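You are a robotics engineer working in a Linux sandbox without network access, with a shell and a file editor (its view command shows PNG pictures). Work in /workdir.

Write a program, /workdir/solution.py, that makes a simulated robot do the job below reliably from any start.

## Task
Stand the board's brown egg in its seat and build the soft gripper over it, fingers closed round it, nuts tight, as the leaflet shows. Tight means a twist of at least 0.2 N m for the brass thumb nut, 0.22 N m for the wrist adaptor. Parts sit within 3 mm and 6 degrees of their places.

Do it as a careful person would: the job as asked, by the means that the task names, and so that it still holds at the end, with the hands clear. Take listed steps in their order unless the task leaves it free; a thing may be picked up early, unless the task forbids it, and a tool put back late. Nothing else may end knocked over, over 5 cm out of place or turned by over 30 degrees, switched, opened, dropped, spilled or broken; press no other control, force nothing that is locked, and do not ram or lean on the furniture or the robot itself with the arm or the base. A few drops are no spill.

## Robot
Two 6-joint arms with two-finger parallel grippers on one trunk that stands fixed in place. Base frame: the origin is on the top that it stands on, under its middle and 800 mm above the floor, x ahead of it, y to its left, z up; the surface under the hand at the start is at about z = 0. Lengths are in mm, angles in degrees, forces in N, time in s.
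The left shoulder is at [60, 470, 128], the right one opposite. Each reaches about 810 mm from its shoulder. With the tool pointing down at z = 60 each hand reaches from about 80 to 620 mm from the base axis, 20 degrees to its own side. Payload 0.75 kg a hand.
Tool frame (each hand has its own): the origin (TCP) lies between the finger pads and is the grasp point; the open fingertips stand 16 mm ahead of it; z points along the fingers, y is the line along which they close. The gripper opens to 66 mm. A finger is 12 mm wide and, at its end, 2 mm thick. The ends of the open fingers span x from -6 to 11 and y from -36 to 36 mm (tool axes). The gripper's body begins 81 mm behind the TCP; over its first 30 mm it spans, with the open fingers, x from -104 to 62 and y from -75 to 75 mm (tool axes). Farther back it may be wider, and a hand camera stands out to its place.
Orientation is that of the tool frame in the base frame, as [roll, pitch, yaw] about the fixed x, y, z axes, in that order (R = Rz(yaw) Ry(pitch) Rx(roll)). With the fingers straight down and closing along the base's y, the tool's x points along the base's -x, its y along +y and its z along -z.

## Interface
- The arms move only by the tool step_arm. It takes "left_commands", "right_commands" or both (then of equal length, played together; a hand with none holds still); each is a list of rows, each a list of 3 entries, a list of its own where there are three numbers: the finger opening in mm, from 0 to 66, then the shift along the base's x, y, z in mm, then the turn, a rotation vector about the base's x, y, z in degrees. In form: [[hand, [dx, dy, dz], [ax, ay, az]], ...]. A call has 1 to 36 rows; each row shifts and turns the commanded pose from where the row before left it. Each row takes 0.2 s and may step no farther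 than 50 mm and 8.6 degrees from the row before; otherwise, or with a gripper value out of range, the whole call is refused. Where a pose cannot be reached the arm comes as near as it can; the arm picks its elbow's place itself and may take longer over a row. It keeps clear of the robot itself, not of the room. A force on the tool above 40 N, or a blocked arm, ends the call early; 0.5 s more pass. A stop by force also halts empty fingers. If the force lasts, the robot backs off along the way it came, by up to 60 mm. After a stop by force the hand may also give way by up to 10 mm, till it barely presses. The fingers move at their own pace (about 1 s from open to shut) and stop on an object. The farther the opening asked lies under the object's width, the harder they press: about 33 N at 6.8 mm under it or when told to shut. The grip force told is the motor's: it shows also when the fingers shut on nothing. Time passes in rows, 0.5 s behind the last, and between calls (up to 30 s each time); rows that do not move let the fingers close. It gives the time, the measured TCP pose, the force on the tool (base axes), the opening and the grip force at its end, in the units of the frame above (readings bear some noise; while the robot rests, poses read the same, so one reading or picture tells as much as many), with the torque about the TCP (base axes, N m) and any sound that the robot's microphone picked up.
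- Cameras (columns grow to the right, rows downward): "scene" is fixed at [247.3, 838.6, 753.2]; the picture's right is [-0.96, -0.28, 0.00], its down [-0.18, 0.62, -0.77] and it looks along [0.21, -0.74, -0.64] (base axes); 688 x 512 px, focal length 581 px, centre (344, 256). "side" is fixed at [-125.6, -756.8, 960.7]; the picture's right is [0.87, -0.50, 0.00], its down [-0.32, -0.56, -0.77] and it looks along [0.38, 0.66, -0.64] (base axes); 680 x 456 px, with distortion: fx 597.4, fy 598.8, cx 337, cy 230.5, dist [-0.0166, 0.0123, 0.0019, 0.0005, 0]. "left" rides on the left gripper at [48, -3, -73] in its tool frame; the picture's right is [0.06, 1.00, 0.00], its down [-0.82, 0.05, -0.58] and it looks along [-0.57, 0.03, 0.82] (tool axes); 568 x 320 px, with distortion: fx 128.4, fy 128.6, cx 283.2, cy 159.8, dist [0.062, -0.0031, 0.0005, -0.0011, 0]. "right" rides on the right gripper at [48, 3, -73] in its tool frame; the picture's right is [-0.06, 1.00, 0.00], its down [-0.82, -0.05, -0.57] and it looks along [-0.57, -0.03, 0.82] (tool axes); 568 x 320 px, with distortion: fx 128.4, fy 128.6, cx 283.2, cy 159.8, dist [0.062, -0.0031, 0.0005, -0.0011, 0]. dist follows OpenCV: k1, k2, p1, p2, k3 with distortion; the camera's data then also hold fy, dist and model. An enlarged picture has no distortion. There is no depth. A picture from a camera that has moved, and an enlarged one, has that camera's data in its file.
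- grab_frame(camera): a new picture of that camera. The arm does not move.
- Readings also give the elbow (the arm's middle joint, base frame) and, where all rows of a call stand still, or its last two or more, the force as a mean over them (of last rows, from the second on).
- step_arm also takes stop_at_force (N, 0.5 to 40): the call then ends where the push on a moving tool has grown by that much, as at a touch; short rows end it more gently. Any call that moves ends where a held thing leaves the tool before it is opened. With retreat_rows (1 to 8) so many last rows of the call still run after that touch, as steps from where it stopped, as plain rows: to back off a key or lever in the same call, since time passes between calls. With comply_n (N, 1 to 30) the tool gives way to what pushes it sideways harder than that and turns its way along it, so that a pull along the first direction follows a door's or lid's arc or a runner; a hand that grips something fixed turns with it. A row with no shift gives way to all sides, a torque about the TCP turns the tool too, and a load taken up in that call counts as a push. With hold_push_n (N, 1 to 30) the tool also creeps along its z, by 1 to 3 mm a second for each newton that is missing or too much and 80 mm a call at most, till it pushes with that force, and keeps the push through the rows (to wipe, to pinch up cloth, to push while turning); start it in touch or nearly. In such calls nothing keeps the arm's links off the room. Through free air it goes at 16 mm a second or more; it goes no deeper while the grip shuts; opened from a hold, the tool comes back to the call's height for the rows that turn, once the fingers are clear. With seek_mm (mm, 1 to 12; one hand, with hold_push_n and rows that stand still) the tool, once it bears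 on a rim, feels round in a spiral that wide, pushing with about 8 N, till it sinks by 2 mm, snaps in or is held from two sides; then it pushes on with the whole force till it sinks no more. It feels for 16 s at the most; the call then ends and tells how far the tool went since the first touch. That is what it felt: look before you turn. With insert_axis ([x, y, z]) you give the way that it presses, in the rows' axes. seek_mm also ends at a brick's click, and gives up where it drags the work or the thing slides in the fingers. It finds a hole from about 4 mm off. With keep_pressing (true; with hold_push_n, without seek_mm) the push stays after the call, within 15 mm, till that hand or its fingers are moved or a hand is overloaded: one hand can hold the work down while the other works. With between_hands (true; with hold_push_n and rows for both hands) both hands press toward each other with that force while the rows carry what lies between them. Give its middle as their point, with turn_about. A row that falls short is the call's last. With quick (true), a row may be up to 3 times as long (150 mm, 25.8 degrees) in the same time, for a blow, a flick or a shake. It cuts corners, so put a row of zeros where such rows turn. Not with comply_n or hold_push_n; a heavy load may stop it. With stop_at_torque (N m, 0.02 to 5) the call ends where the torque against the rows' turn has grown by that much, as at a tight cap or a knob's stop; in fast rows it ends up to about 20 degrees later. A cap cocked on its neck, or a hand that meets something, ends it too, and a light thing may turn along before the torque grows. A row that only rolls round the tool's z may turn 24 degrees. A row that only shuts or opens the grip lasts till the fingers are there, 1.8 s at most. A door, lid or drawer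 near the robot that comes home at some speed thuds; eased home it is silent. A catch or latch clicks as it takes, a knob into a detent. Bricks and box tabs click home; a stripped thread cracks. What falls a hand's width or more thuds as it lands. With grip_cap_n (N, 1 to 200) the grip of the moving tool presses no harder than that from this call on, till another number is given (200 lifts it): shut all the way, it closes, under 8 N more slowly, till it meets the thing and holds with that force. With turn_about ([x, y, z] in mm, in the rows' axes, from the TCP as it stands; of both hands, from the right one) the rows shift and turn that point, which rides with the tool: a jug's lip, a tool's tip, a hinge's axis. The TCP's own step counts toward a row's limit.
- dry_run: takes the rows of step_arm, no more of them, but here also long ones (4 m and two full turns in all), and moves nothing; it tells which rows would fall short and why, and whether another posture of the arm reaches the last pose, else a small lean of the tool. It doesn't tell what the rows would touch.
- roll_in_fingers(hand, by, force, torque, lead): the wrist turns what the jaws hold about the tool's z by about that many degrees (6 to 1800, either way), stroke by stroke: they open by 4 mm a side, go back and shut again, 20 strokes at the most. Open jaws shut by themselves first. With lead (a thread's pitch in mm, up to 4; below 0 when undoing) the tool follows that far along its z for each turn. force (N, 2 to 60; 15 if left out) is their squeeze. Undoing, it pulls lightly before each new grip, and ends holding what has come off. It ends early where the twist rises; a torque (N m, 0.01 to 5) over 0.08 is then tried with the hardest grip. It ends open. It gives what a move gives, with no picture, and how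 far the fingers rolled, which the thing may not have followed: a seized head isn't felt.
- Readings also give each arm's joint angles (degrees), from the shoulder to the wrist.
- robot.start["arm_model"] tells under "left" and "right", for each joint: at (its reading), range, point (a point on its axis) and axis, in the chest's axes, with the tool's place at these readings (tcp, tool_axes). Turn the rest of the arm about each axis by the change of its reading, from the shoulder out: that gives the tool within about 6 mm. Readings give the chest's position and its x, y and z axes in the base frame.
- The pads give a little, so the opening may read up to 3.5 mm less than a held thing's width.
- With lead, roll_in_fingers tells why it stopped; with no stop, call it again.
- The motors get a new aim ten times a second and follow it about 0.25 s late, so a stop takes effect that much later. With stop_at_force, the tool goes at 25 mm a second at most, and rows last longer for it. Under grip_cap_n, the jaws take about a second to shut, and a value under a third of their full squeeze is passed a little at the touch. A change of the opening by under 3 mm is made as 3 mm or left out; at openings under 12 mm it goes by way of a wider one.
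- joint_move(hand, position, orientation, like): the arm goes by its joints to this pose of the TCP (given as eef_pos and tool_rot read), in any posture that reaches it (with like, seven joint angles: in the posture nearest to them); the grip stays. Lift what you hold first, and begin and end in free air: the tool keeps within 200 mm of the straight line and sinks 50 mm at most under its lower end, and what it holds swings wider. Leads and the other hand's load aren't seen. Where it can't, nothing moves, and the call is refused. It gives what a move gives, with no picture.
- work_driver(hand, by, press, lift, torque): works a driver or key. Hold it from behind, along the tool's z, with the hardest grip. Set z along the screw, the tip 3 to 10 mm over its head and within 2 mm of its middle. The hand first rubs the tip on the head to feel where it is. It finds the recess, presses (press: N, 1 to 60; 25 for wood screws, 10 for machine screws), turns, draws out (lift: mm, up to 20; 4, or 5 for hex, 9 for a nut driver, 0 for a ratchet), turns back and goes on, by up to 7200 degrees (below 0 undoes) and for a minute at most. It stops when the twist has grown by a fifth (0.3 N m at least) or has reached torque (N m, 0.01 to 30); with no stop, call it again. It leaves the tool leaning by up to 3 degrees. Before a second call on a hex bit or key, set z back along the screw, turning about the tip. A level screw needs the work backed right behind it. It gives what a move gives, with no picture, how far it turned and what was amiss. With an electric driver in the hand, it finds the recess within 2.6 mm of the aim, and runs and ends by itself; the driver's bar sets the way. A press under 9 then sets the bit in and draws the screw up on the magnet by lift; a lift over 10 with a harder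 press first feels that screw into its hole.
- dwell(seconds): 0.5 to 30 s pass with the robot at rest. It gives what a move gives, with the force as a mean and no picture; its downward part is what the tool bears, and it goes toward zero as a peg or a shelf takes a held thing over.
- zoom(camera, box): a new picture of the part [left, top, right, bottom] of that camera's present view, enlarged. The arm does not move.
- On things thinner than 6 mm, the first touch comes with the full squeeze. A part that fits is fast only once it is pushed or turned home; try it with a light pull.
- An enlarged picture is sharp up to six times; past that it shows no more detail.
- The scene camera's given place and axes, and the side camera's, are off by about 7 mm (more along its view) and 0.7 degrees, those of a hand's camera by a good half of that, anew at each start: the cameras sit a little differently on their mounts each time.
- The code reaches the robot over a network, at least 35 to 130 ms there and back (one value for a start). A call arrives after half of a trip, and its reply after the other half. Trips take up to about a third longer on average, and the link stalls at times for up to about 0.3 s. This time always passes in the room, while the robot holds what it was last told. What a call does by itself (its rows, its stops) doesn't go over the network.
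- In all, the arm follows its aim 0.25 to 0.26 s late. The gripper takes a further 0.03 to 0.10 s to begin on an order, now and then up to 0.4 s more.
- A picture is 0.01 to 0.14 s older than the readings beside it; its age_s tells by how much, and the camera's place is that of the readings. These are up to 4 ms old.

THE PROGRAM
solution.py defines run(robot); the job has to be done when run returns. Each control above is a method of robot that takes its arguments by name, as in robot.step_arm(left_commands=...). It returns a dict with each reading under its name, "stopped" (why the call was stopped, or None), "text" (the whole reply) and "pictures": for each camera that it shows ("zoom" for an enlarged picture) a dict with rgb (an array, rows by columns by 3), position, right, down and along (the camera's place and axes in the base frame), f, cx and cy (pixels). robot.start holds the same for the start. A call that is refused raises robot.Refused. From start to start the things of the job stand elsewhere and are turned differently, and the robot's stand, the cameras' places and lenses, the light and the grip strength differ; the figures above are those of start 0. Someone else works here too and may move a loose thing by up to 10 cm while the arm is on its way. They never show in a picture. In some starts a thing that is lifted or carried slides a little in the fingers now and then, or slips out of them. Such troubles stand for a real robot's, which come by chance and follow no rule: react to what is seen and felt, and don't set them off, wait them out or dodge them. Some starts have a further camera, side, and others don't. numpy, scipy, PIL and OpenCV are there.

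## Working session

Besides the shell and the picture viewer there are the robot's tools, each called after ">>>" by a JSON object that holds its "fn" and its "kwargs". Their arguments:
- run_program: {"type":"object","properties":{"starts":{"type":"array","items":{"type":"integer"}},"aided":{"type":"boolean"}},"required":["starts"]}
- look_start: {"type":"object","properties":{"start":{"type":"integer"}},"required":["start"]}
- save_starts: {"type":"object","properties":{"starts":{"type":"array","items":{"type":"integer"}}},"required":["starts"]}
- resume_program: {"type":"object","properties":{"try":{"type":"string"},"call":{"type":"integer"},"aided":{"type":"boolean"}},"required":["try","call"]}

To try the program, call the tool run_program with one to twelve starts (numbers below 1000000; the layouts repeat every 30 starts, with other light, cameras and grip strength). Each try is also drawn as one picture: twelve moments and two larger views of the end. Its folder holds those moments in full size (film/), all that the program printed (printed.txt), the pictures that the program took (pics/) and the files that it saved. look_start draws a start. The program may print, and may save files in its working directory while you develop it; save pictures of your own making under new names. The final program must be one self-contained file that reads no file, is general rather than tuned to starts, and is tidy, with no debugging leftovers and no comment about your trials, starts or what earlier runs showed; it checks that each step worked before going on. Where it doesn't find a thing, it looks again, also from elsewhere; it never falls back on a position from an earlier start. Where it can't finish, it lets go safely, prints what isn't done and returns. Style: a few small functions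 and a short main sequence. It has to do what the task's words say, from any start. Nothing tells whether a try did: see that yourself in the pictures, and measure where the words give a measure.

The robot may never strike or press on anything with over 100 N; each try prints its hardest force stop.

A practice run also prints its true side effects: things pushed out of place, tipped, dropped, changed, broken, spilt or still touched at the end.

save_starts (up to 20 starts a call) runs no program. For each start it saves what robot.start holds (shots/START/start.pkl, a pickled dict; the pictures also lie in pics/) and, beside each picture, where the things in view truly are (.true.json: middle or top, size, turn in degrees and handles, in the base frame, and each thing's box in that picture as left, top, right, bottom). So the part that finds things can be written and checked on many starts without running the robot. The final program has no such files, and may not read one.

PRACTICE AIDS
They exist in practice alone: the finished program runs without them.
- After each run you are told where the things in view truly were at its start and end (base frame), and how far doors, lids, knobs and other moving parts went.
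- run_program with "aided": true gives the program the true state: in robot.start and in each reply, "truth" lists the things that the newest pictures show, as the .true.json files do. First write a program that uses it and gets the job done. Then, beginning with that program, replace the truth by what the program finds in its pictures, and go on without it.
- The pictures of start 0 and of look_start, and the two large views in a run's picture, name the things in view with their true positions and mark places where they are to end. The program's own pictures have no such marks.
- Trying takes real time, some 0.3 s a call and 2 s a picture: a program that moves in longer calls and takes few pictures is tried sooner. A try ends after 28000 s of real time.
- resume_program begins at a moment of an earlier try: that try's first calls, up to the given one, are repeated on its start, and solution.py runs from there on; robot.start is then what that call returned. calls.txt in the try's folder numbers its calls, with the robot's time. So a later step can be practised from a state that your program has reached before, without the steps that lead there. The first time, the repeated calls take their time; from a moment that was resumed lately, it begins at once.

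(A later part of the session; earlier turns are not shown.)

```bash
cd /workdir; sed -n '/^Fit\|^def refine/,$p' src/c_vision.py; cat src/f_space.py; sed -n 270,280p src/g_cell.py
```

```text
Fit = namedtuple('Fit', 'pose step info score seen')

# Middle and spread of the logarithms of brightness, red over green and green over blue, next to the board's.
TINTS = {'blue': ((-.3, -.85, -.7), (2.5, .55, .55)), 'brass': ((-.4, .1, 1), (2, .4, .6)),
         'shell': ((.15, .2, .2), (1, .12, .18)), 'black': ((-1.4, -.18, -.18), (1.05, .14, .16)),
         'white': ((.85, -.16, -.11), (.6, .08, .1)), 'metal': ((.4, -.18, -.15), (.9, .1, .13))}


class View:
    """A picture, with the pose that its camera had and the shapes that stood about."""

    def __init__(self, picture):
        self.rgb, self.dist = picture['rgb'], picture.get('dist')
        self.focal = np.array([picture['f'], picture.get('fy', picture['f'])])
        self.centre = np.array([picture['cx'], picture['cy']]) - .5
        self.size = np.array(self.rgb.shape[1::-1])
        self.image = cv2.GaussianBlur(np.sqrt(self.rgb.astype(np.float32) + 4) * 16, (0, 0), .8)
        u, _, vt = np.linalg.svd(np.array([picture[k] for k in ('right', 'down', 'along')]).T)
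        self.told = frame(u @ vt, picture['position'])
        self.pose, self.blockers, self.maps = self.told, [], {}

    def project(self, points):
        """The pixels of points in the camera's frame."""
        flat = points[..., :2] / np.maximum(points[..., 2:], 1e-3)
        if self.dist is not None:
            k1, k2, p1, p2, k3 = self.dist
            r2, a, b = np.minimum((flat ** 2).sum(-1, keepdims=True), 9), flat[..., :1], flat[..., 1:]
            flat = flat * (1 + k1 * r2 + k2 * r2 ** 2 + k3 * r2 ** 3) + np.concatenate(
                [2 * p1 * a * b + p2 * (r2 + 2 * a * a), p1 * (r2 + 2 * b * b) + 2 * p2 * a * b], -1)
        return flat * self.focal + self.centre

    def pixel(self, points):
        return self.project(move(inv(self.pose), points))

    def ray(self, pixel):
        """The direction in which a pixel of an enlarged picture looks."""
        return self.pose[:3, :3] @ unit(np.r_[(pixel - self.centre) / self.focal, 1])

    def inside(self, pixels, margin=2):
        return ((pixels > margin) & (pixels < self.size - 1 - margin)).all(-1)

    def marks(self, shape, T, owner=None, blocked=True):
        """Where the edges of a shape at pose T would show."""
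        eye, local = self.pose[:3, 3], inv(self.pose) @ T
        points, normals, lengths = shape.outline(move(inv(T), eye))
        seen = move(local, points)
        keep = np.flatnonzero(self.inside(self.project(seen)) & (seen[:, 2] > 15))
        for other, body, place in self.blockers:
            if blocked and other is not owner:
                probes = move(inv(place) @ T, points[keep] + .4 * normals[keep])
                origin = move(inv(place), eye)
                keep = keep[~body.hides(probes + .6 * unit(origin - probes), origin)]
        seen, outward = seen[keep], normals[keep] @ local[:3, :3].T
        pixels = self.project(seen)
        tangent = (self.project(seen + .05 * np.cross(outward, unit(seen))) - pixels) / .05
        across = unit(tangent[:, ::-1] * (1, -1))
        gain = ((self.project(seen + .05 * outward) - pixels) / .05 * across).sum(1)
        weights = np.minimum(lengths[keep] * norm(tangent, axis=1), 4) / 4
        return Marks(points[keep], normals[keep], weights, pixels, across * np.sign(gain)[:, None], abs(gain))

    def shows(self, points, owner=None):
        """Which of the points are in the picture, and not hidden."""
        seen = self.inside(self.pixel(points)) & (move(inv(self.pose), points)[:, 2] > 15)
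        for other, body, place in self.blockers:
            if other is not owner:
                seen[seen] = ~body.hides(move(inv(place), points[seen]), move(inv(place), self.pose[:3, 3]))
        return seen

    def peaks(self, marks, reach):
        """Offsets and strengths of the four best picture edges across each mark."""
        steps = np.arange(-reach - 1, reach + 1.01, .5)
        grid = marks.pixels[:, None] + steps[:, None] * marks.across[:, None]
        sideways = marks.across[:, None, ::-1] * (-1.5, 1.5)
        profile = sum(cv2.remap(self.image, (grid + k * sideways).astype(np.float32), None, cv2.INTER_LINEAR,
                                borderMode=cv2.BORDER_REPLICATE) for k in (-1, 0, 1)) / 3
        slope = norm(profile[:, 2:] - profile[:, :-2], axis=2)
        a, b, c = slope[:, :-2], slope[:, 1:-1], slope[:, 2:]
        peak = (b > a) & (b >= c)
        offsets = steps[2:-2] + peak * .25 * (a - c) / np.minimum(a - 2 * b + c, -1e-6)
        strengths = peak * (b * b / (b * b + 49)) ** 1.5
        best = np.argsort(-strengths / (1 + (steps[2:-2] / reach) ** 2), axis=1)[:, :4]
        return np.take_along_axis(offsets, best, 1), np.take_along_axis(strengths, best, 1)

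    def edge_maps(self, shrink):
        """The strength of the edges in eight directions, in a shrunken copy of the picture."""
        if shrink not in self.maps:
            image = cv2.resize(self.image, None, fx=1 / shrink, fy=1 / shrink, interpolation=cv2.INTER_AREA)
            gx, gy = (cv2.Sobel(image, -1, *d, scale=1 / 8) for d in ((1, 0), (0, 1)))
            xx, yy, xy = (gx * gx).sum(2), (gy * gy).sum(2), (gx * gy).sum(2)
            maps = []
            for a in np.arange(8, dtype=np.float32) * np.pi / 8:
                power = xx * np.cos(a) ** 2 + yy * np.sin(a) ** 2 + xy * np.sin(2 * a)
                edge = cv2.GaussianBlur((power / (xx + yy + 1e-6)) ** 3 * power / (power + 25), (0, 0), .8)
                maps.append(edge - .7 * cv2.blur(edge, (11, 11)))
            self.maps[shrink] = np.array(maps)
        return self.maps[shrink]

    def support(self, pixels, across, shrink):
        """The edge strength at these pixels, across these directions."""
        maps = self.edge_maps(shrink)
        u, v = np.moveaxis(((pixels + .5) / shrink).astype(int), -1, 0)
        way = np.round(np.arctan2(across[..., 1], across[..., 0]) / np.pi * 8).astype(int) % 8
        return maps[way, v.clip(0, maps.shape[1] - 1), u.clip(0, maps.shape[2] - 1)] * self.inside(pixels)

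    def tint(self, name):
        """How well each pixel has this tint."""
        if name not in self.maps:
            logs = np.log((cv2.blur(self.rgb, (3, 3)) + 6.) / (self.camera.board_colour() + 6), dtype=np.float32)
            features = np.dstack([logs.mean(2), logs[..., :2] - logs[..., 1:]])
            middle, width = np.float32(TINTS[name])
            self.maps[name] = np.exp(-np.square(np.square((features - middle) / width)).sum(2))
        return self.maps[name]

    def paint(self, shape, T):
        """A picture that numbers the tints which a shape at pose T would show."""
        labels = np.full(self.rgb.shape[:2], 255, np.uint8)
        for k in np.argsort(-norm(move(T, shape.balls[:, :3]) - self.pose[:3, 3], axis=1)):
            corners = move(inv(self.pose) @ T, shape.corners[k])
            if shape.tints[k] and corners[:, 2].min() > 5:
                outline = cv2.convexHull(self.project(corners).round().astype(np.int32))
                cv2.fillConvexPoly(labels, outline, list(TINTS).index(shape.tints[k]))
        return labels

    def likeness(self, shape, T):
        """The share of a shape's picture that has the tints it should have."""
        labels = self.paint(shape, T)
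        shares = [self.tint(name)[labels == k] for k, name in enumerate(TINTS) if name in shape.tints]
        return sum(share.sum() for share in shares) / (sum(map(len, shares)) + 1)

    def patches(self, name, centres, radius):
        """How much more of a tint there is on balls of this radius than round them, known things aside."""
        alike = [k for k, other in enumerate(TINTS) if other == name or {name, other} == {'white', 'metal'}]
        known = np.any([np.isin(self.paint(shape, T), alike) for _, shape, T in self.blockers], 0)
        table = cv2.integral(self.tint(name) * (1 - cv2.dilate(known.astype(np.uint8), np.ones((5, 5)))))
        seen, sums = move(inv(self.pose), centres), []
        for size in (.7, 1.1, 1.9):
            half = size * radius * self.focal / np.maximum(seen[:, 2:], 30)
            (u0, v0), (u1, v1) = [(self.project(seen) + 1 + k * half).astype(int).clip(0, self.size).T for k in (-1, 1)]
            sums.append((table[v1, u1] - table[v0, u1] - table[v1, u0] + table[v0, u0], (u1 - u0) * (v1 - v0)))
        inner, outer = sums[0], np.subtract(sums[2], sums[1])
        return inner[0] / np.maximum(inner[1], 1) - .4 * outer[0] / np.maximum(outer[1], 1)

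    def slide(self, marks, reach):
        """The shift of up to reach pixels that lays the marks on the picture's edges, and how well."""
        shrink = int(np.clip(np.ceil(reach / 12), 1, 4))
        steps = np.arange(-(reach // shrink), reach // shrink + 1) * shrink
        shifts = np.stack(np.meshgrid(steps, steps), -1).reshape(-1, 2)
        few = slice(None, None, len(marks.weights) // 200 + 1)
        weights = marks.weights[few]
        scores = self.support(marks.pixels[few] + shifts[:, None], marks.across[few], shrink) @ weights
        scores *= (1 - .15 * (shifts ** 2).sum(1) / reach ** 2) / weights.sum()
        return shifts[scores.argmax()], scores.max()


def attraction(offsets, strengths, expected, sigma):
    """How far the nearby edges draw each mark, and how sure it is that there is one."""
    weights = strengths * np.exp(-.5 * ((offsets - expected[:, None]) / sigma) ** 2)
    total = weights.sum(1)
    return (weights * offsets).sum(1) / np.maximum(total, 1e-9) - expected, total / (total + .12)


def sensitivity(marks):
    """Pixels that each mark moves across its edge for a twist of the shape."""
    return np.c_[marks.normals, np.radians(np.cross(marks.points, marks.normals))] * marks.gain[:, None]


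def refine(shape, start, doubt, views, owner=None, widths=(4, 2, 1), guess=None, slack=0.01):
    """Fits a shape to the edges in the views. Its pose is start, with the covariance doubt.

    Each view may also be off by a shift of about slack (mm), and may show the shape a little too fat or too big.
    """
    size = 6 + 4 * len(views)
    x, prior = np.zeros(size), np.zeros((size, size))
    x[:6], prior[:6, :6] = 0 if guess is None else guess, np.linalg.inv(doubt + 1e-8 * np.eye(6))
    prior[6:, 6:] = np.linalg.inv(spread(*[(slack, slack, .12, .25 / shape.radius)] * len(views)))
    for width in widths:
        rows = []
        for i, view in enumerate(views):
            marks = view.marks(shape, start @ untwist(x[:6]), owner)
            if len(marks.weights) > 5:
                slope, own = np.zeros((len(marks.weights), size)), slice(6 + 4 * i, 10 + 4 * i)
                outward = ((marks.pixels - marks.pixels.mean(0)) * marks.across).sum(1)
                slope[:, :6] = sensitivity(marks)
                slope[:, own] = np.c_[marks.across * marks.gain[:, None], marks.gain + 2, outward]
                marks = marks._replace(pixels=marks.pixels + marks.across * (slope[:, own] @ x[own])[:, None])
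                rows.append((slope, marks.weights, *view.peaks(marks, int(2.5 * width + 1))))
        if not rows:
            return Fit(start, np.zeros(6), np.zeros((6, 6)), 0, 0)
        slope, weights, offsets, strengths = map(np.concatenate, zip(*rows))
        step = np.zeros(size)
        for k in range(8):
            sigma = width * (1 - .05 * k)
            pull, sure = attraction(offsets, strengths, slope @ step, sigma)
            weighted = slope.T * weights * sure / max(sigma, 1) ** 2
            info = weighted @ slope + prior
            step += np.linalg.solve(info, weighted @ pull - prior @ (x + step)) * (1.5 if 0 < k < 6 else 1)
        x += step
    sure = attraction(offsets, strengths, slope @ step, 1)[1]
    info = info[:6, :6] - info[:6, 6:] @ np.linalg.solve(info[6:, 6:], info[6:, :6]) - prior[:6, :6]
    return Fit(start @ untwist(x[:6]), x[:6], info, weights @ sure / weights.sum(), weights.sum())


def track(shape, start, doubt, view, owner=None):
    """Fits a shape in one view, searching as widely as the doubt about its pose calls for."""
    marks = view.marks(shape, start, owner)
    if len(marks.weights) < 6:
        return Fit(start, np.zeros(6), np.zeros((6, 6)), 0, 0)
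    slope = sensitivity(marks)
    blur = np.sqrt(np.average(((slope @ doubt) * slope).sum(1), weights=marks.weights))
    widths = [w for w in (4, 2.5) if w < 1.5 * blur] + [1.6, 1]
    draws = np.random.default_rng(0).multivariate_normal(np.zeros(6), doubt, 12 * (blur > 4), 'ignore')
    guesses = []
    for guess in np.r_[np.zeros((1, 6)), draws, -draws][:25 * (blur > 2)]:
        marks = view.marks(shape, start @ untwist(guess), owner)
        if len(marks.weights) > 5:
            slope = sensitivity(marks)
            shift, score = view.slide(marks, int(min(3.5 * blur, 60)))
            gain = doubt @ (slope.T * marks.weights)
            guesses.append((score, guess + np.linalg.solve(gain @ slope + np.eye(6), gain @ marks.across @ shift)))
    guesses = [None] + [guess for _, guess in sorted(guesses, key=lambda g: -g[0])[:3]]
    fits = [refine(shape, start, doubt, [view], owner, widths, guess) for guess in guesses]
    return max(fits, key=lambda fit: fit.score - .003 * surprise(fit, doubt))


def identify(shape, poses, centre, views, owner=None):
    """Tries a shape in all these poses about a point. Gives the weight of the evidence, and the best fit."""
    guesses = []
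    for T in pose(at=centre) @ poses:
        info, pull, total = .02 * np.eye(3), np.zeros(3), 0
        for view in views:
            marks, axes = view.marks(shape, T, owner, blocked=False), view.pose[:3, :2]
            if len(marks.weights) > 5:
                scale = view.focal[0] / norm(view.pose[:3, 3] - centre)
                shift, score = view.slide(marks, int(min(5 + shape.radius / 6, 19) * scale) + 1)
                info, pull = info + axes @ axes.T, pull + axes @ shift / scale
                total += score * marks.weights.sum() ** .5
        guesses.append((total, pose(at=np.linalg.solve(info, pull)) @ T))
    found = []
    for _, T in sorted(guesses, key=lambda guess: -guess[0])[:6]:
        widths = [w for w in (8, 6, 4) if w < (1.2 + shape.radius / 12) * scale_of(views, centre)] + [2.5, 1.5, 1]
        fit = refine(shape, T, loose(shape.middle, 4, 15), views, owner, widths, slack=1.5)
        likeness = np.mean([view.likeness(shape, fit.pose) for view in views])
        found.append(((fit.score + .5 * likeness - .7) * fit.seen ** .5, fit, likeness))
    return max(found, key=lambda item: item[0])


def scale_of(views, point):
    """The pixels to a millimetre at a point."""
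    return np.mean([view.focal[0] / norm(view.pose[:3, 3] - point) for view in views])


def surprise(fit, doubt):
    return fit.step @ np.linalg.solve(doubt + 1e-6 * np.eye(6), fit.step)


# ------------------------------------------------------------------------------------------- free space

FAR = 25.0
SURROUNDINGS = Shape().block(rect(-900, 900, -1200, 1200), -200, -23)
SURROUNDINGS = SURROUNDINGS.block(rect(-250, 300, 420, 1000), -30, 70).block(rect(420, 800, -500, 700), -30, 300)
SURROUNDINGS = SURROUNDINGS.block(rect(-150, 300, -900, -420), -30, 30).done()
CEILING = Shape().block(rect(-320, 320, -420, 420), -30, 48).done()
TRUNK = Shape(9).rod(60, 0, 70, 'black').rod(35, 70, 700, 'black')
TRUNK = TRUNK.rod(110, 0, 90, 'black', (60, 470)).rod(110, 0, 90, 'black', (60, -470)).done()
SHOULDERS = Shape().block(arc(104, at=(60, 470)), 0, 200).block(arc(104, at=(60, -470)), 0, 200).done()


class Obstacles:
    """The convex solids of some placed shapes."""

    def __init__(self, bodies):
        self.solids = []
        for shape, T in bodies:
            for corners, faces in zip(shape.corners, shape.faces):
                corners = move(T, corners)
                self.solids.append((corners.min(0) - FAR, corners.max(0) + FAR, (faces @ inv(T)).astype('f')))

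    def clearance(self, centres, radii):
        """The least gap of each set of spheres, up to FAR."""
        order = np.argsort((centres[..., 2] - radii).ravel())
        points, radii = centres.reshape(-1, 3)[order].astype('f'), np.resize(radii, order.shape)[order].astype('f')
        (x, y, z), gaps = points.T.copy(), np.full(len(points), FAR)
        bottoms = z - radii
        for low, high, planes in self.solids:
            k = np.searchsorted(bottoms, high[2])
            near = np.flatnonzero((abs(x[:k] - (low[0] + high[0]) / 2) < (high[0] - low[0]) / 2 + radii[:k])
                                  & (abs(y[:k] - (low[1] + high[1]) / 2) < (high[1] - low[1]) / 2 + radii[:k]))
            if len(near):
                depth = (planes[:, :3] @ points[near].T + planes[:, 3:]).max(0)
                gaps[near] = np.minimum(gaps[near], depth - radii[near])
        gaps[order] = gaps.copy()
        return gaps.reshape(centres.shape[:-1]).min(-1, initial=FAR)


def effort(a, b):
    """About the seconds that an arm needs between two sets of joint angles."""
    return norm((a - b) / (25, 30, 40, 45, 40, 45), axis=-1)


def escape(arm, q, clearance, need, rng):
    """Joint angles in short steps from q into the open, each step to the roomiest pose nearby."""
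    path, room = [q], clearance(q[None])[0]
    while len(path) < 20 and (room < need).any():
        steps = unit(rng.normal(size=(160, 2, 3))) * rng.uniform((5, 0), (11, 3.5), (160, 2))[..., None]
        tools = arm.tool(path[-1]) @ pivot(-60 * Z, untwist(steps.reshape(-1, 6)))
        q = arm.joints(tools)
        rooms = clearance(q)
        worth = 2 * np.minimum(rooms[:, 0], 4) + .5 * np.minimum(rooms[:, 0], 22) + .3 * tools[:, 2, 3]
        best = np.argmax(worth + 2 * np.minimum(leeway(q), 3) + 3 * np.minimum(q[:, 2] - 22, 0))
        path.append(q[best])
        room = rooms[best]


def find_route(arm, goal, clearance, rng, margin=18):
    """Waypoints to the goal that keep clear by the margin, or by what the two ends allow. None if there are none.

    The clearance is twofold: from what is known to be there, and from the layer in which loose things lie.
    """
    ends = np.array([arm.q, goal])
    tools, spare = arm.tool(ends), np.minimum(clearance(ends), margin) - 1.5

    def free(a, b):
        q = np.linspace(a, b, int(effort(a, b) * 16) + 3)
        away = norm(arm.tool(q)[:, None, :3, 3] - tools[:, :3, 3], axis=-1, keepdims=True)
        return (clearance(q) >= np.minimum((spare + away * (.12, .45)).min(1), margin)).all()

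    if free(*ends):
        return ends[1:]
    raised = arm.joints(np.r_[combine(along(Z, [40, 90, 160]), tools), combine(tools, along(Z, [-40, -90]))])
    for count in (60, 240):
        between = ends[0] + rng.uniform(-.1, 1.1, (count, 6)) * (ends[1] - ends[0])
        nodes = np.r_[raised, between + rng.normal((0, -12, -5, 0, 0, 0), (10, 14, 16, 15, 15, 15), (count, 6))]
        nodes = nodes[leeway(nodes) > 0]
        nodes = np.r_[ends, nodes[clearance(nodes).min(1) > 0]]
        costs, checked = effort(nodes[:, None], nodes) + .3, set()
        while len(checked) < 3 * count:
            total, before = dijkstra(costs, indices=1, return_predecessors=True)
            if np.isinf(total[0]):
                break
            path = [0]
            while path[-1] != 1:
                path.append(before[path[-1]])
            for edge in zip(path, path[1:]):
                if edge not in checked and not free(*nodes[list(edge)]):
                    costs[edge] = costs[edge[::-1]] = np.inf
                checked.add(edge)
            if np.isfinite(costs[path[:-1], path[1:]]).all():
                return nodes[path[1:]]


                break
            arm, q, shown = options[best]
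            self.go(arm, q)
            views.append(self.look(arm, move(arm.tool(q) @ GAZE, 380 * Z), 150))
            self.observe(self.board if self.begun else self.station, views[-1], .66)
            needs = np.where(shown.any(1), np.where(angle(rays, shown) > 20, needs - .6, needs * .2), needs).clip(0)
        return views
```

```bash
cd /workdir; cp -r src src_9; wc -l src/*; sed -n 1,330p src/i_handling.py
```

```text
   134 src/a_geometry.py
   250 src/b_shapes.py
   258 src/c_vision.py
    89 src/d_belief.py
   271 src/e_arm.py
    96 src/f_space.py
   278 src/g_cell.py
   228 src/h_parts.py
   646 src/i_handling.py
   178 src/j_job.py
  2428 total
# ---------------------------------------------------------------------------------------------- handling

RACK_WAY = pose(at=np.array([(-46, 0, 2), (0, 0, 2), (0, 0, 0)]))
STEP, SNUG, TIGHT, SHUT = 7.5, .22, .44, 4
BACKS = np.array([0, 8, 20, 35, 50, 75, 100, 130])


class Site(namedtuple('Site', 'base way')):
    """A place for a part, as the last of a way of poses in the frame of a thing."""

    def world(self):
        return self.base.world() @ self.way

    def axis(self):
        """The direction of the way's last stretch."""
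        return unit(np.diff(self.world()[-2:, :3, 3], axis=0)[0])

    def tolerance(self):
        return np.r_[.4 + .8 * abs(self.axis() @ self.world()[-1, :3, :3]), 1.5, 1.5, 2]

    def matching(self, part):
        """The same site, turned as nearly like the part as its symmetry allows."""
        offsets = twist(inv(self.world()[-1] @ part.kind.symmetry) @ part.world())
        return Site(self.base, self.way @ part.kind.symmetry[norm(offsets[:, 3:], axis=1).argmin()])

    def gap(self, part):
        return move(self.matching(part).world()[-1], part.shape.middle) - part.centre()

    def shortfall(self, part):
        return self.gap(part) @ self.axis()

    def misfit(self, part):
        """How far a part is from this place, in mm and in degrees."""
        offset = inv(self.matching(part).world()[-1]) @ part.world()
        return norm(self.gap(part)), angle(offset[:3, 2], Z) if part.kind.round else norm(twist(offset)[3:])

    def holds(self, part):
        """Whether a part has gone so far in that it stays."""
        aside = norm(np.cross(self.gap(part), self.axis()))
        return -9 < self.shortfall(part) < part.kind.caught and aside < 4 and self.misfit(part)[1] < 20


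def backed(tools, distance):
    """Tool poses drawn back between the fingers' own line and straight up."""
    y, z = tools[..., :3, 1], tools[..., :3, 2]
    return frame(np.eye(3), np.multiply.outer(distance, unit(Z - y * y[..., 2:] - z))) @ tools


def standoffs(arm, tools, clearance, least, slack=0):
    """From how far back the tool poses are best approached, and at what cost. A cramped standoff costs more."""
    backs, costs, tight = np.zeros(len(tools)), np.full(len(tools), np.inf), np.zeros(len(tools))
    left = np.arange(len(tools))
    for back in BACKS:
        q = arm.joints(backed(tools[left], back))
        play = np.minimum(leeway(q), (HIGH[2] - q[:, 2]) / 5) + slack / 3
        left, play, room = left[play > 1], play[play > 1], clearance(q[play > 1]) + slack
        left, play, room = (values[room > .3 + .03 * back] for values in (left, play, room))
        tight[left] = np.maximum(tight[left], (2 + .1 * back) / (room + .5) + 8 / (play + 2))
        free = (room > 15) & (back >= least)
        cost = tight[left] + back / 100 + np.where(free, 0, 10 if back >= 20 else np.inf)
        backs[left[cost < costs[left]]] = back
        costs[left], left = np.minimum(costs[left], cost), left[~free]
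    return backs, costs


def reach(cell, arm, part, T, tools, opening, slack=0):
    """Standoffs and costs of these poses of the tool round the part, if that lay at T."""
    found, usable = np.full((2, len(tools)), np.inf), tools[:, 2, 2] < .3
    clearance = cell.clearance(arm, opening, [part], [(part.shape, T)], laden=False)
    found[:, usable] = standoffs(arm, tools[usable], clearance, 50, slack)
    return found


def way_costs(cell, arm, part, way, grips, opening, slack=0, turns=None):
    """The costs of turns and grips for a part that is led along a way of poses, and taken or let go at the last."""
    held = combine(part.kind.symmetry if turns is None else turns, grips)
    costs = reach(cell, arm, part, way[-1], way[-1] @ held, opening, slack)[1]
    clearance = cell.clearance(arm, part.kind.width, [part], laden=False)
    for T in way[:-1]:
        costs[np.isfinite(costs)] += .5 * standoffs(arm, T @ held[np.isfinite(costs)], clearance, 0, slack)[1]
    return costs.reshape(-1, len(grips))


def rack_sites(cell, part):
    """The free slots of the rack, for a finger that faces either way."""
    others = [inv(cell.board.world()) @ other.world() for other in cell.parts if other is not part]
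    return [Site(cell.board, RACK_WAY @ pose((0, 0, yaw), (x - yaw / 25, y, 122)))
            for x, y in RACK_SLOTS if all(norm(T[:3, 3] - (x, y, 122)) > 25 for T in others) for yaw in (0, 180)]


def board_sites(cell, part, turns):
    """Sites on free stretches of the board, for a part in any of these turns."""
    spots = move(cell.board.world(), grid(rect(-95, 130, -270, 280), 15, 9))
    others = np.vstack([move(t.world(), t.shape.points) for t in cell.things() if t is not part])
    room = norm(spots[:, None, :2] - others[others[:, 2] > BOARD_TOP + 3, :2], axis=2).min(1) - part.kind.size
    room[cell.hidden(spots, spots.mean(0) + 9000 * Z, [part])] = -1
    turns = turns @ pose(at=-part.shape.middle)
    turns = along(Z, BOARD_TOP - move(turns, part.kind.shape.points)[..., 2].min(1)) @ turns
    worth, places = np.minimum(room, 60) - .03 * norm(spots - part.centre(), axis=1) - 99 * (room < 8), []
    while len(places) < len(turns) or len(places) < 5 * len(turns) and worth.max() > -30:
        best = spots[worth.argmax()]
        places += list(pose(at=best * (1, 1, 0)) @ turns)
        worth[norm(spots - best, axis=1) < 110] = -999
    return [Site(cell.board, inv(cell.board.world()) @ along(Z, [12, 0]) @ T) for T in places]


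def resting_sites(cell, part):
    """Sites where a part would lie still, to be taken up anew."""
    if part.kind.shape is FINGER:
        return rack_sites(cell, part)
    lying = about(Z, np.arange(0, 360, 45)) @ about(Y, 90)
    return board_sites(cell, part, np.r_[pose()[None], lying] if part.kind.round else about(Z, np.arange(0, 120, 20)))


def way_in(cell, part, site):
    """The poses that lead to where a part is, in its own frame: along its slot or pin if it is in one.

    A finger that hangs askew in the rack is set straight on the way.
    """
    for other in [site] + rack_sites(cell, part) * (part.kind.shape is FINGER):
        way, (off, askew) = other.world()[:, :3, 3], other.misfit(part)
        if off < min(norm(way[0] - way[-1]) + 15, 30) and (other is site or askew < 90):
            end = part.world() if other is site or askew < 6 else other.world()[-1]
            return np.r_[inv(part.world()) @ pose(at=way[:-1] - way[-1]) @ end, [pose()]]
    return pose()[None]


def plans(cell, part, site):
    """Ever more painstaking plans: the cost, the arm and grip to take a part with, and the site to take it to next.

    In the second it may be put down on the way. In the third the fingers may open less, and close on it askew.
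    In the fourth they reach less far round it.
    """
    def costs(way, opening, turns):
        return np.array([way_costs(cell, arm, part, way, grips, opening, 0, turns) for arm in cell.arms])

    def taking(opening):
        """A part that is in its site already is set right there, in the grip in which it is taken."""
        staying = costs(site.matching(part).world(), kind.ajar, turns) if site.holds(part) else 0
        return np.maximum(costs(start, opening, turns), staying)

    def best():
        own = kind.costs + 2 * grips[:, 2, 2] + 5 + 2 * cell.whim(2, len(grips))
        table = np.array([first.min(1)] + ends)
        hops = (table[:, None] + table + own).reshape(len(table), len(table), -1)
        total, after = dijkstra(hops.min(2), indices=1, return_predecessors=True)
        after = max(after[0], 1)
        side, k = divmod(hops[0, after].argmin(), len(grips))
        return total[0], cell.arms[side], turns[first[side, :, k].argmin()] @ grips[k], sites[after - 1], part

    kind, start, turns, grips = part.kind, part.world() @ way_in(cell, part, site), part.kind.symmetry, part.kind.grips
    first, sites, ends = taking(kind.gape), [site], [costs(site.world(), kind.ajar, turns).min(1)]
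    yield best()
    sites += resting_sites(cell, part)
    ends += [costs(other.world(), kind.gape, turns[::1 + kind.round]).min(1) + 2 * part.hops for other in sites[1:]]
    yield best()
    turns = pivot(kind.waist * Z, ASKEW) if kind.round else turns
    for penalty in (0, 10):
        first = taking(kind.ajar) + 20 * norm(turns[:, 2:3, :2], axis=2) + penalty
        yield best()
        grips = pose(at=grips[:, :3, 2] * (-2.5, -2.5, 0)) @ grips


def easiest(cell, parts, site):
    """The plan for the part that is easiest to bring to a site."""
    options = []
    for enough, more in zip((16, 19, 35, np.inf), zip(*[plans(cell, part, site) for part in parts])):
        options += more
        best = min(options, key=lambda option: option[0])
        if best[0] < enough:
            return best[1:]
    raise Setback(f'no hand gets at the {parts[0].kind.name}')


def opening_for(cell, arm, part, tool):
    """The fingers open well clear of a part if there is room for that."""
    roomy = cell.clearance(arm, part.kind.gape, [part], laden=False)(arm.joints(tool)) > .3
    return part.kind.gape if roomy else part.kind.ajar


def approach(cell, part, arm, grip, fast=False, opening=None):
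    """Brings the open fingers round a part, at this pose of the tool in the part's frame. A loose part must show."""
    planned = part.world() @ grip
    opening = opening or opening_for(cell, arm, part, planned)
    back = reach(cell, arm, part, part.world(), planned[None], opening, 1)[0, 0] or 20
    arm.set_jaws(opening)
    cell.go(arm, arm.joints(backed(planned, back)))
    part.sure &= fast
    stops = [back] + [stop for stop in (45, 18) if stop < back - 15] + [0]
    for stop, after in zip(stops, stops[1:]):
        view = cell.look(arm, part.centre(), part.kind.size + 14)
        if cell.observe(part, view, .53, NUDGED) is False and not fast:
            raise Setback(f'the {part.kind.name} is not where it was')
        if cell.clearance(arm, opening, [part])(arm.joints(part.world() @ grip)) < -3:
            raise Setback(f'there is no room round the {part.kind.name}')
        arm.glide(inv(grip), *backed(part.world() @ grip, [stop, after]) @ inv(grip))
    return back


def pinch(part, arm, grip, tolerance=(1, 1, 1, 2, 2, 2)):
    """Shuts the fingers on a part. Gives the lag of the joints before that."""
    arm.settle(inv(grip), part.world(), np.array(tolerance), 5)
    if norm(arm.error(pose(at=PINCH), part.world() @ grip @ pose(at=PINCH))[:3]) > 5:
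        raise Setback(f'the hand does not get round the {part.kind.name}')
    lag, arm.girth = arm.lag, part.kind.girth(grip)
    arm.set_jaws(0, part.kind.squeeze)
    if not arm.gripping() or arm.width > arm.girth + 2 + part.kind.width * abs(grip[2, 1]):
        raise Setback(f'the fingers missed the {part.kind.name}')
    return lag


def pick(cell, part, arm, grip):
    """Takes hold of a part. Tells how far to draw back with it."""
    part.rescues, back = 0, approach(cell, part, arm, grip)
    pinch(part, arm, grip)
    cell.belief.adopt(part, arm)
    askew = abs(grip[2, 1]) * norm(grip[:2, 1])
    part.local[1, 3] -= move(part.local, move(grip, PINCH))[1]
    arm.load, part.sure = cell.belief.reset(part, part.drift(1) + part.kind.doubt(0, 50 * askew)), True
    return back


def draw_out(cell, arm, site, back=40):
    """Takes the held part out of where it lies."""
    part = arm.load
    way = part.world() @ way_in(cell, part, site)[::-1]
    for start, goal in zip(way, way[1:]):
        arm.glide(part.local, start, goal, 8)
    arm.glide(pose(), arm.world(), backed(arm.world(), back), 20)
    check_load(cell, arm)


def check_load(cell, arm, view=None):
    """Sees how the held part lies in the fingers. Soft parts are squashed between them."""
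    part, kind = arm.load, arm.load.kind
    if kind.soft:
        share = (arm.width + .3 + min(kind.squeeze / 33, 1)) / arm.girth
        part.shape = Squashed(kind.shape, part.local[1, :3], np.clip(share, .7, 1))
    view = view or cell.snap(arm.camera, part.centre(), kind.size + 10)
    if not arm.gripping() or cell.observe(part, view, .5, (.2, 2, 5)) is False and part.sure:
        part.sure = False
        raise Setback(f'the {kind.name} has slipped')


def bring(cell, arm, site):
    """Carries the held part to the last stretch of a site's way. Gives the site, turned to suit the hand."""
    part, grip = arm.load, inv(arm.load.local)
    costs = way_costs(cell, arm, part, site.world(), grip[None], part.kind.ajar, slack=3)
    if np.isinf(costs.min()):
        raise Setback(f'the {part.kind.name} lies wrongly in the fingers')
    site = Site(site.base, site.way @ part.kind.symmetry[costs.argmin()])
    tool = site.world()[0] @ grip
    back = standoffs(arm, tool[None], cell.clearance(arm), 20 * (len(site.way) < 3), 3)[0][0]
    back = back or 60 * (len(site.way) < 3)
    cell.go(arm, arm.joints(backed(tool, back)))
    for k in range(2):
        cell.bearings(cell.snap(arm.camera))
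        watch(cell, arm, site)
        way = site.world() @ inv(part.local)
        way = np.r_[backed(way[0], [back, 15, 0] if len(way) < 3 else [back, 0]), way[1:-1]] @ part.local
        arm.glide(part.local, *way[k:k + 2])
    return site


def watch(cell, arm, site, camera=None):
    """Looks at the held part and at the place that it is to go to. Tells whether that place was seen."""
    part = arm.load
    ends = np.array([part.centre(), move(site.world()[-1], part.shape.middle)])
    view = cell.snap(camera or arm.camera, ends.mean(0), norm(ends[0] - ends[1]) / 2 + part.kind.size + 8)
    if camera is None:
        check_load(cell, arm, view)
        return cell.review(view, site.base)
    return cell.review(view, site.base) and cell.observe(part, view, .62, (0, .7))


def let_go(cell, arm, part):
    """Opens the fingers, and draws them back without brushing the part."""
    tool = arm.world()
    arm.set_jaws(opening_for(cell, arm, part, tool))
    arm.glide(pose(), tool, backed(tool, 6), 3.5)
    back = standoffs(arm, tool[None], cell.clearance(arm, without=[part]), 50, 3)[0][0] or 30
    arm.glide(pose(), *backed(tool, [6, back]), 15)


def release(cell, arm, parent):
    """Leaves the held part on a thing."""
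    part, arm.load = arm.load, None
    part.shape, part.sure = part.kind.shape, False
    cell.belief.adopt(part, parent)
    cell.belief.jolt(part, 2)
    let_go(cell, arm, part)


def put_down(cell, arm, site):
    """Leaves the held part at a resting site. A squashed finger must swell first, or it would fall through the rack."""
    part, site, racked = arm.load, bring(cell, arm, site), len(site.way) == len(RACK_WAY)
    goal = pose(at=2 * racked * Z) @ site.world()[-1]
    arm.glide(part.local, part.world(), pose(at=2 * Z) @ goal, 6)
    arm.settle(part.local, goal, np.array([1, 1 - racked / 2, .7, 2, 2, 2]), 3 + 3 * racked)
    if racked:
        arm.set_jaws(0, 4)
    release(cell, arm, site.base)
    part.sure, part.hops = racked, part.hops + 1


def fetch(cell, part, site):
    """Brings a part to a site, with as many changes of grip as that needs. Gives the arm, and the site as turned."""
    for _ in range(4):
        inside, (arm, grip, stop, _) = site.holds(part), easiest(cell, [part], site)
        back = pick(cell, part, arm, grip)
        if inside and stop is site:
            return arm, site.matching(part)
        draw_out(cell, arm, site, back)
        if stop is site:
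            return arm, bring(cell, arm, site)
        put_down(cell, arm, stop)
        if not part.sure:
            confirm(cell, part)
    raise Setback(f'the {part.kind.name} does not come into a useful grip')


def unload(cell, arm, site):
    """Empties a hand after a setback. The part is put down, unless it is in its site or won't come away."""
    part = arm.load
    if part.placed:
        return release(cell, arm, site.base)
    arm.set_jaws(0)
    if arm.width < 1.5:
        arm.load = None
        return strike_off(cell, part)
```

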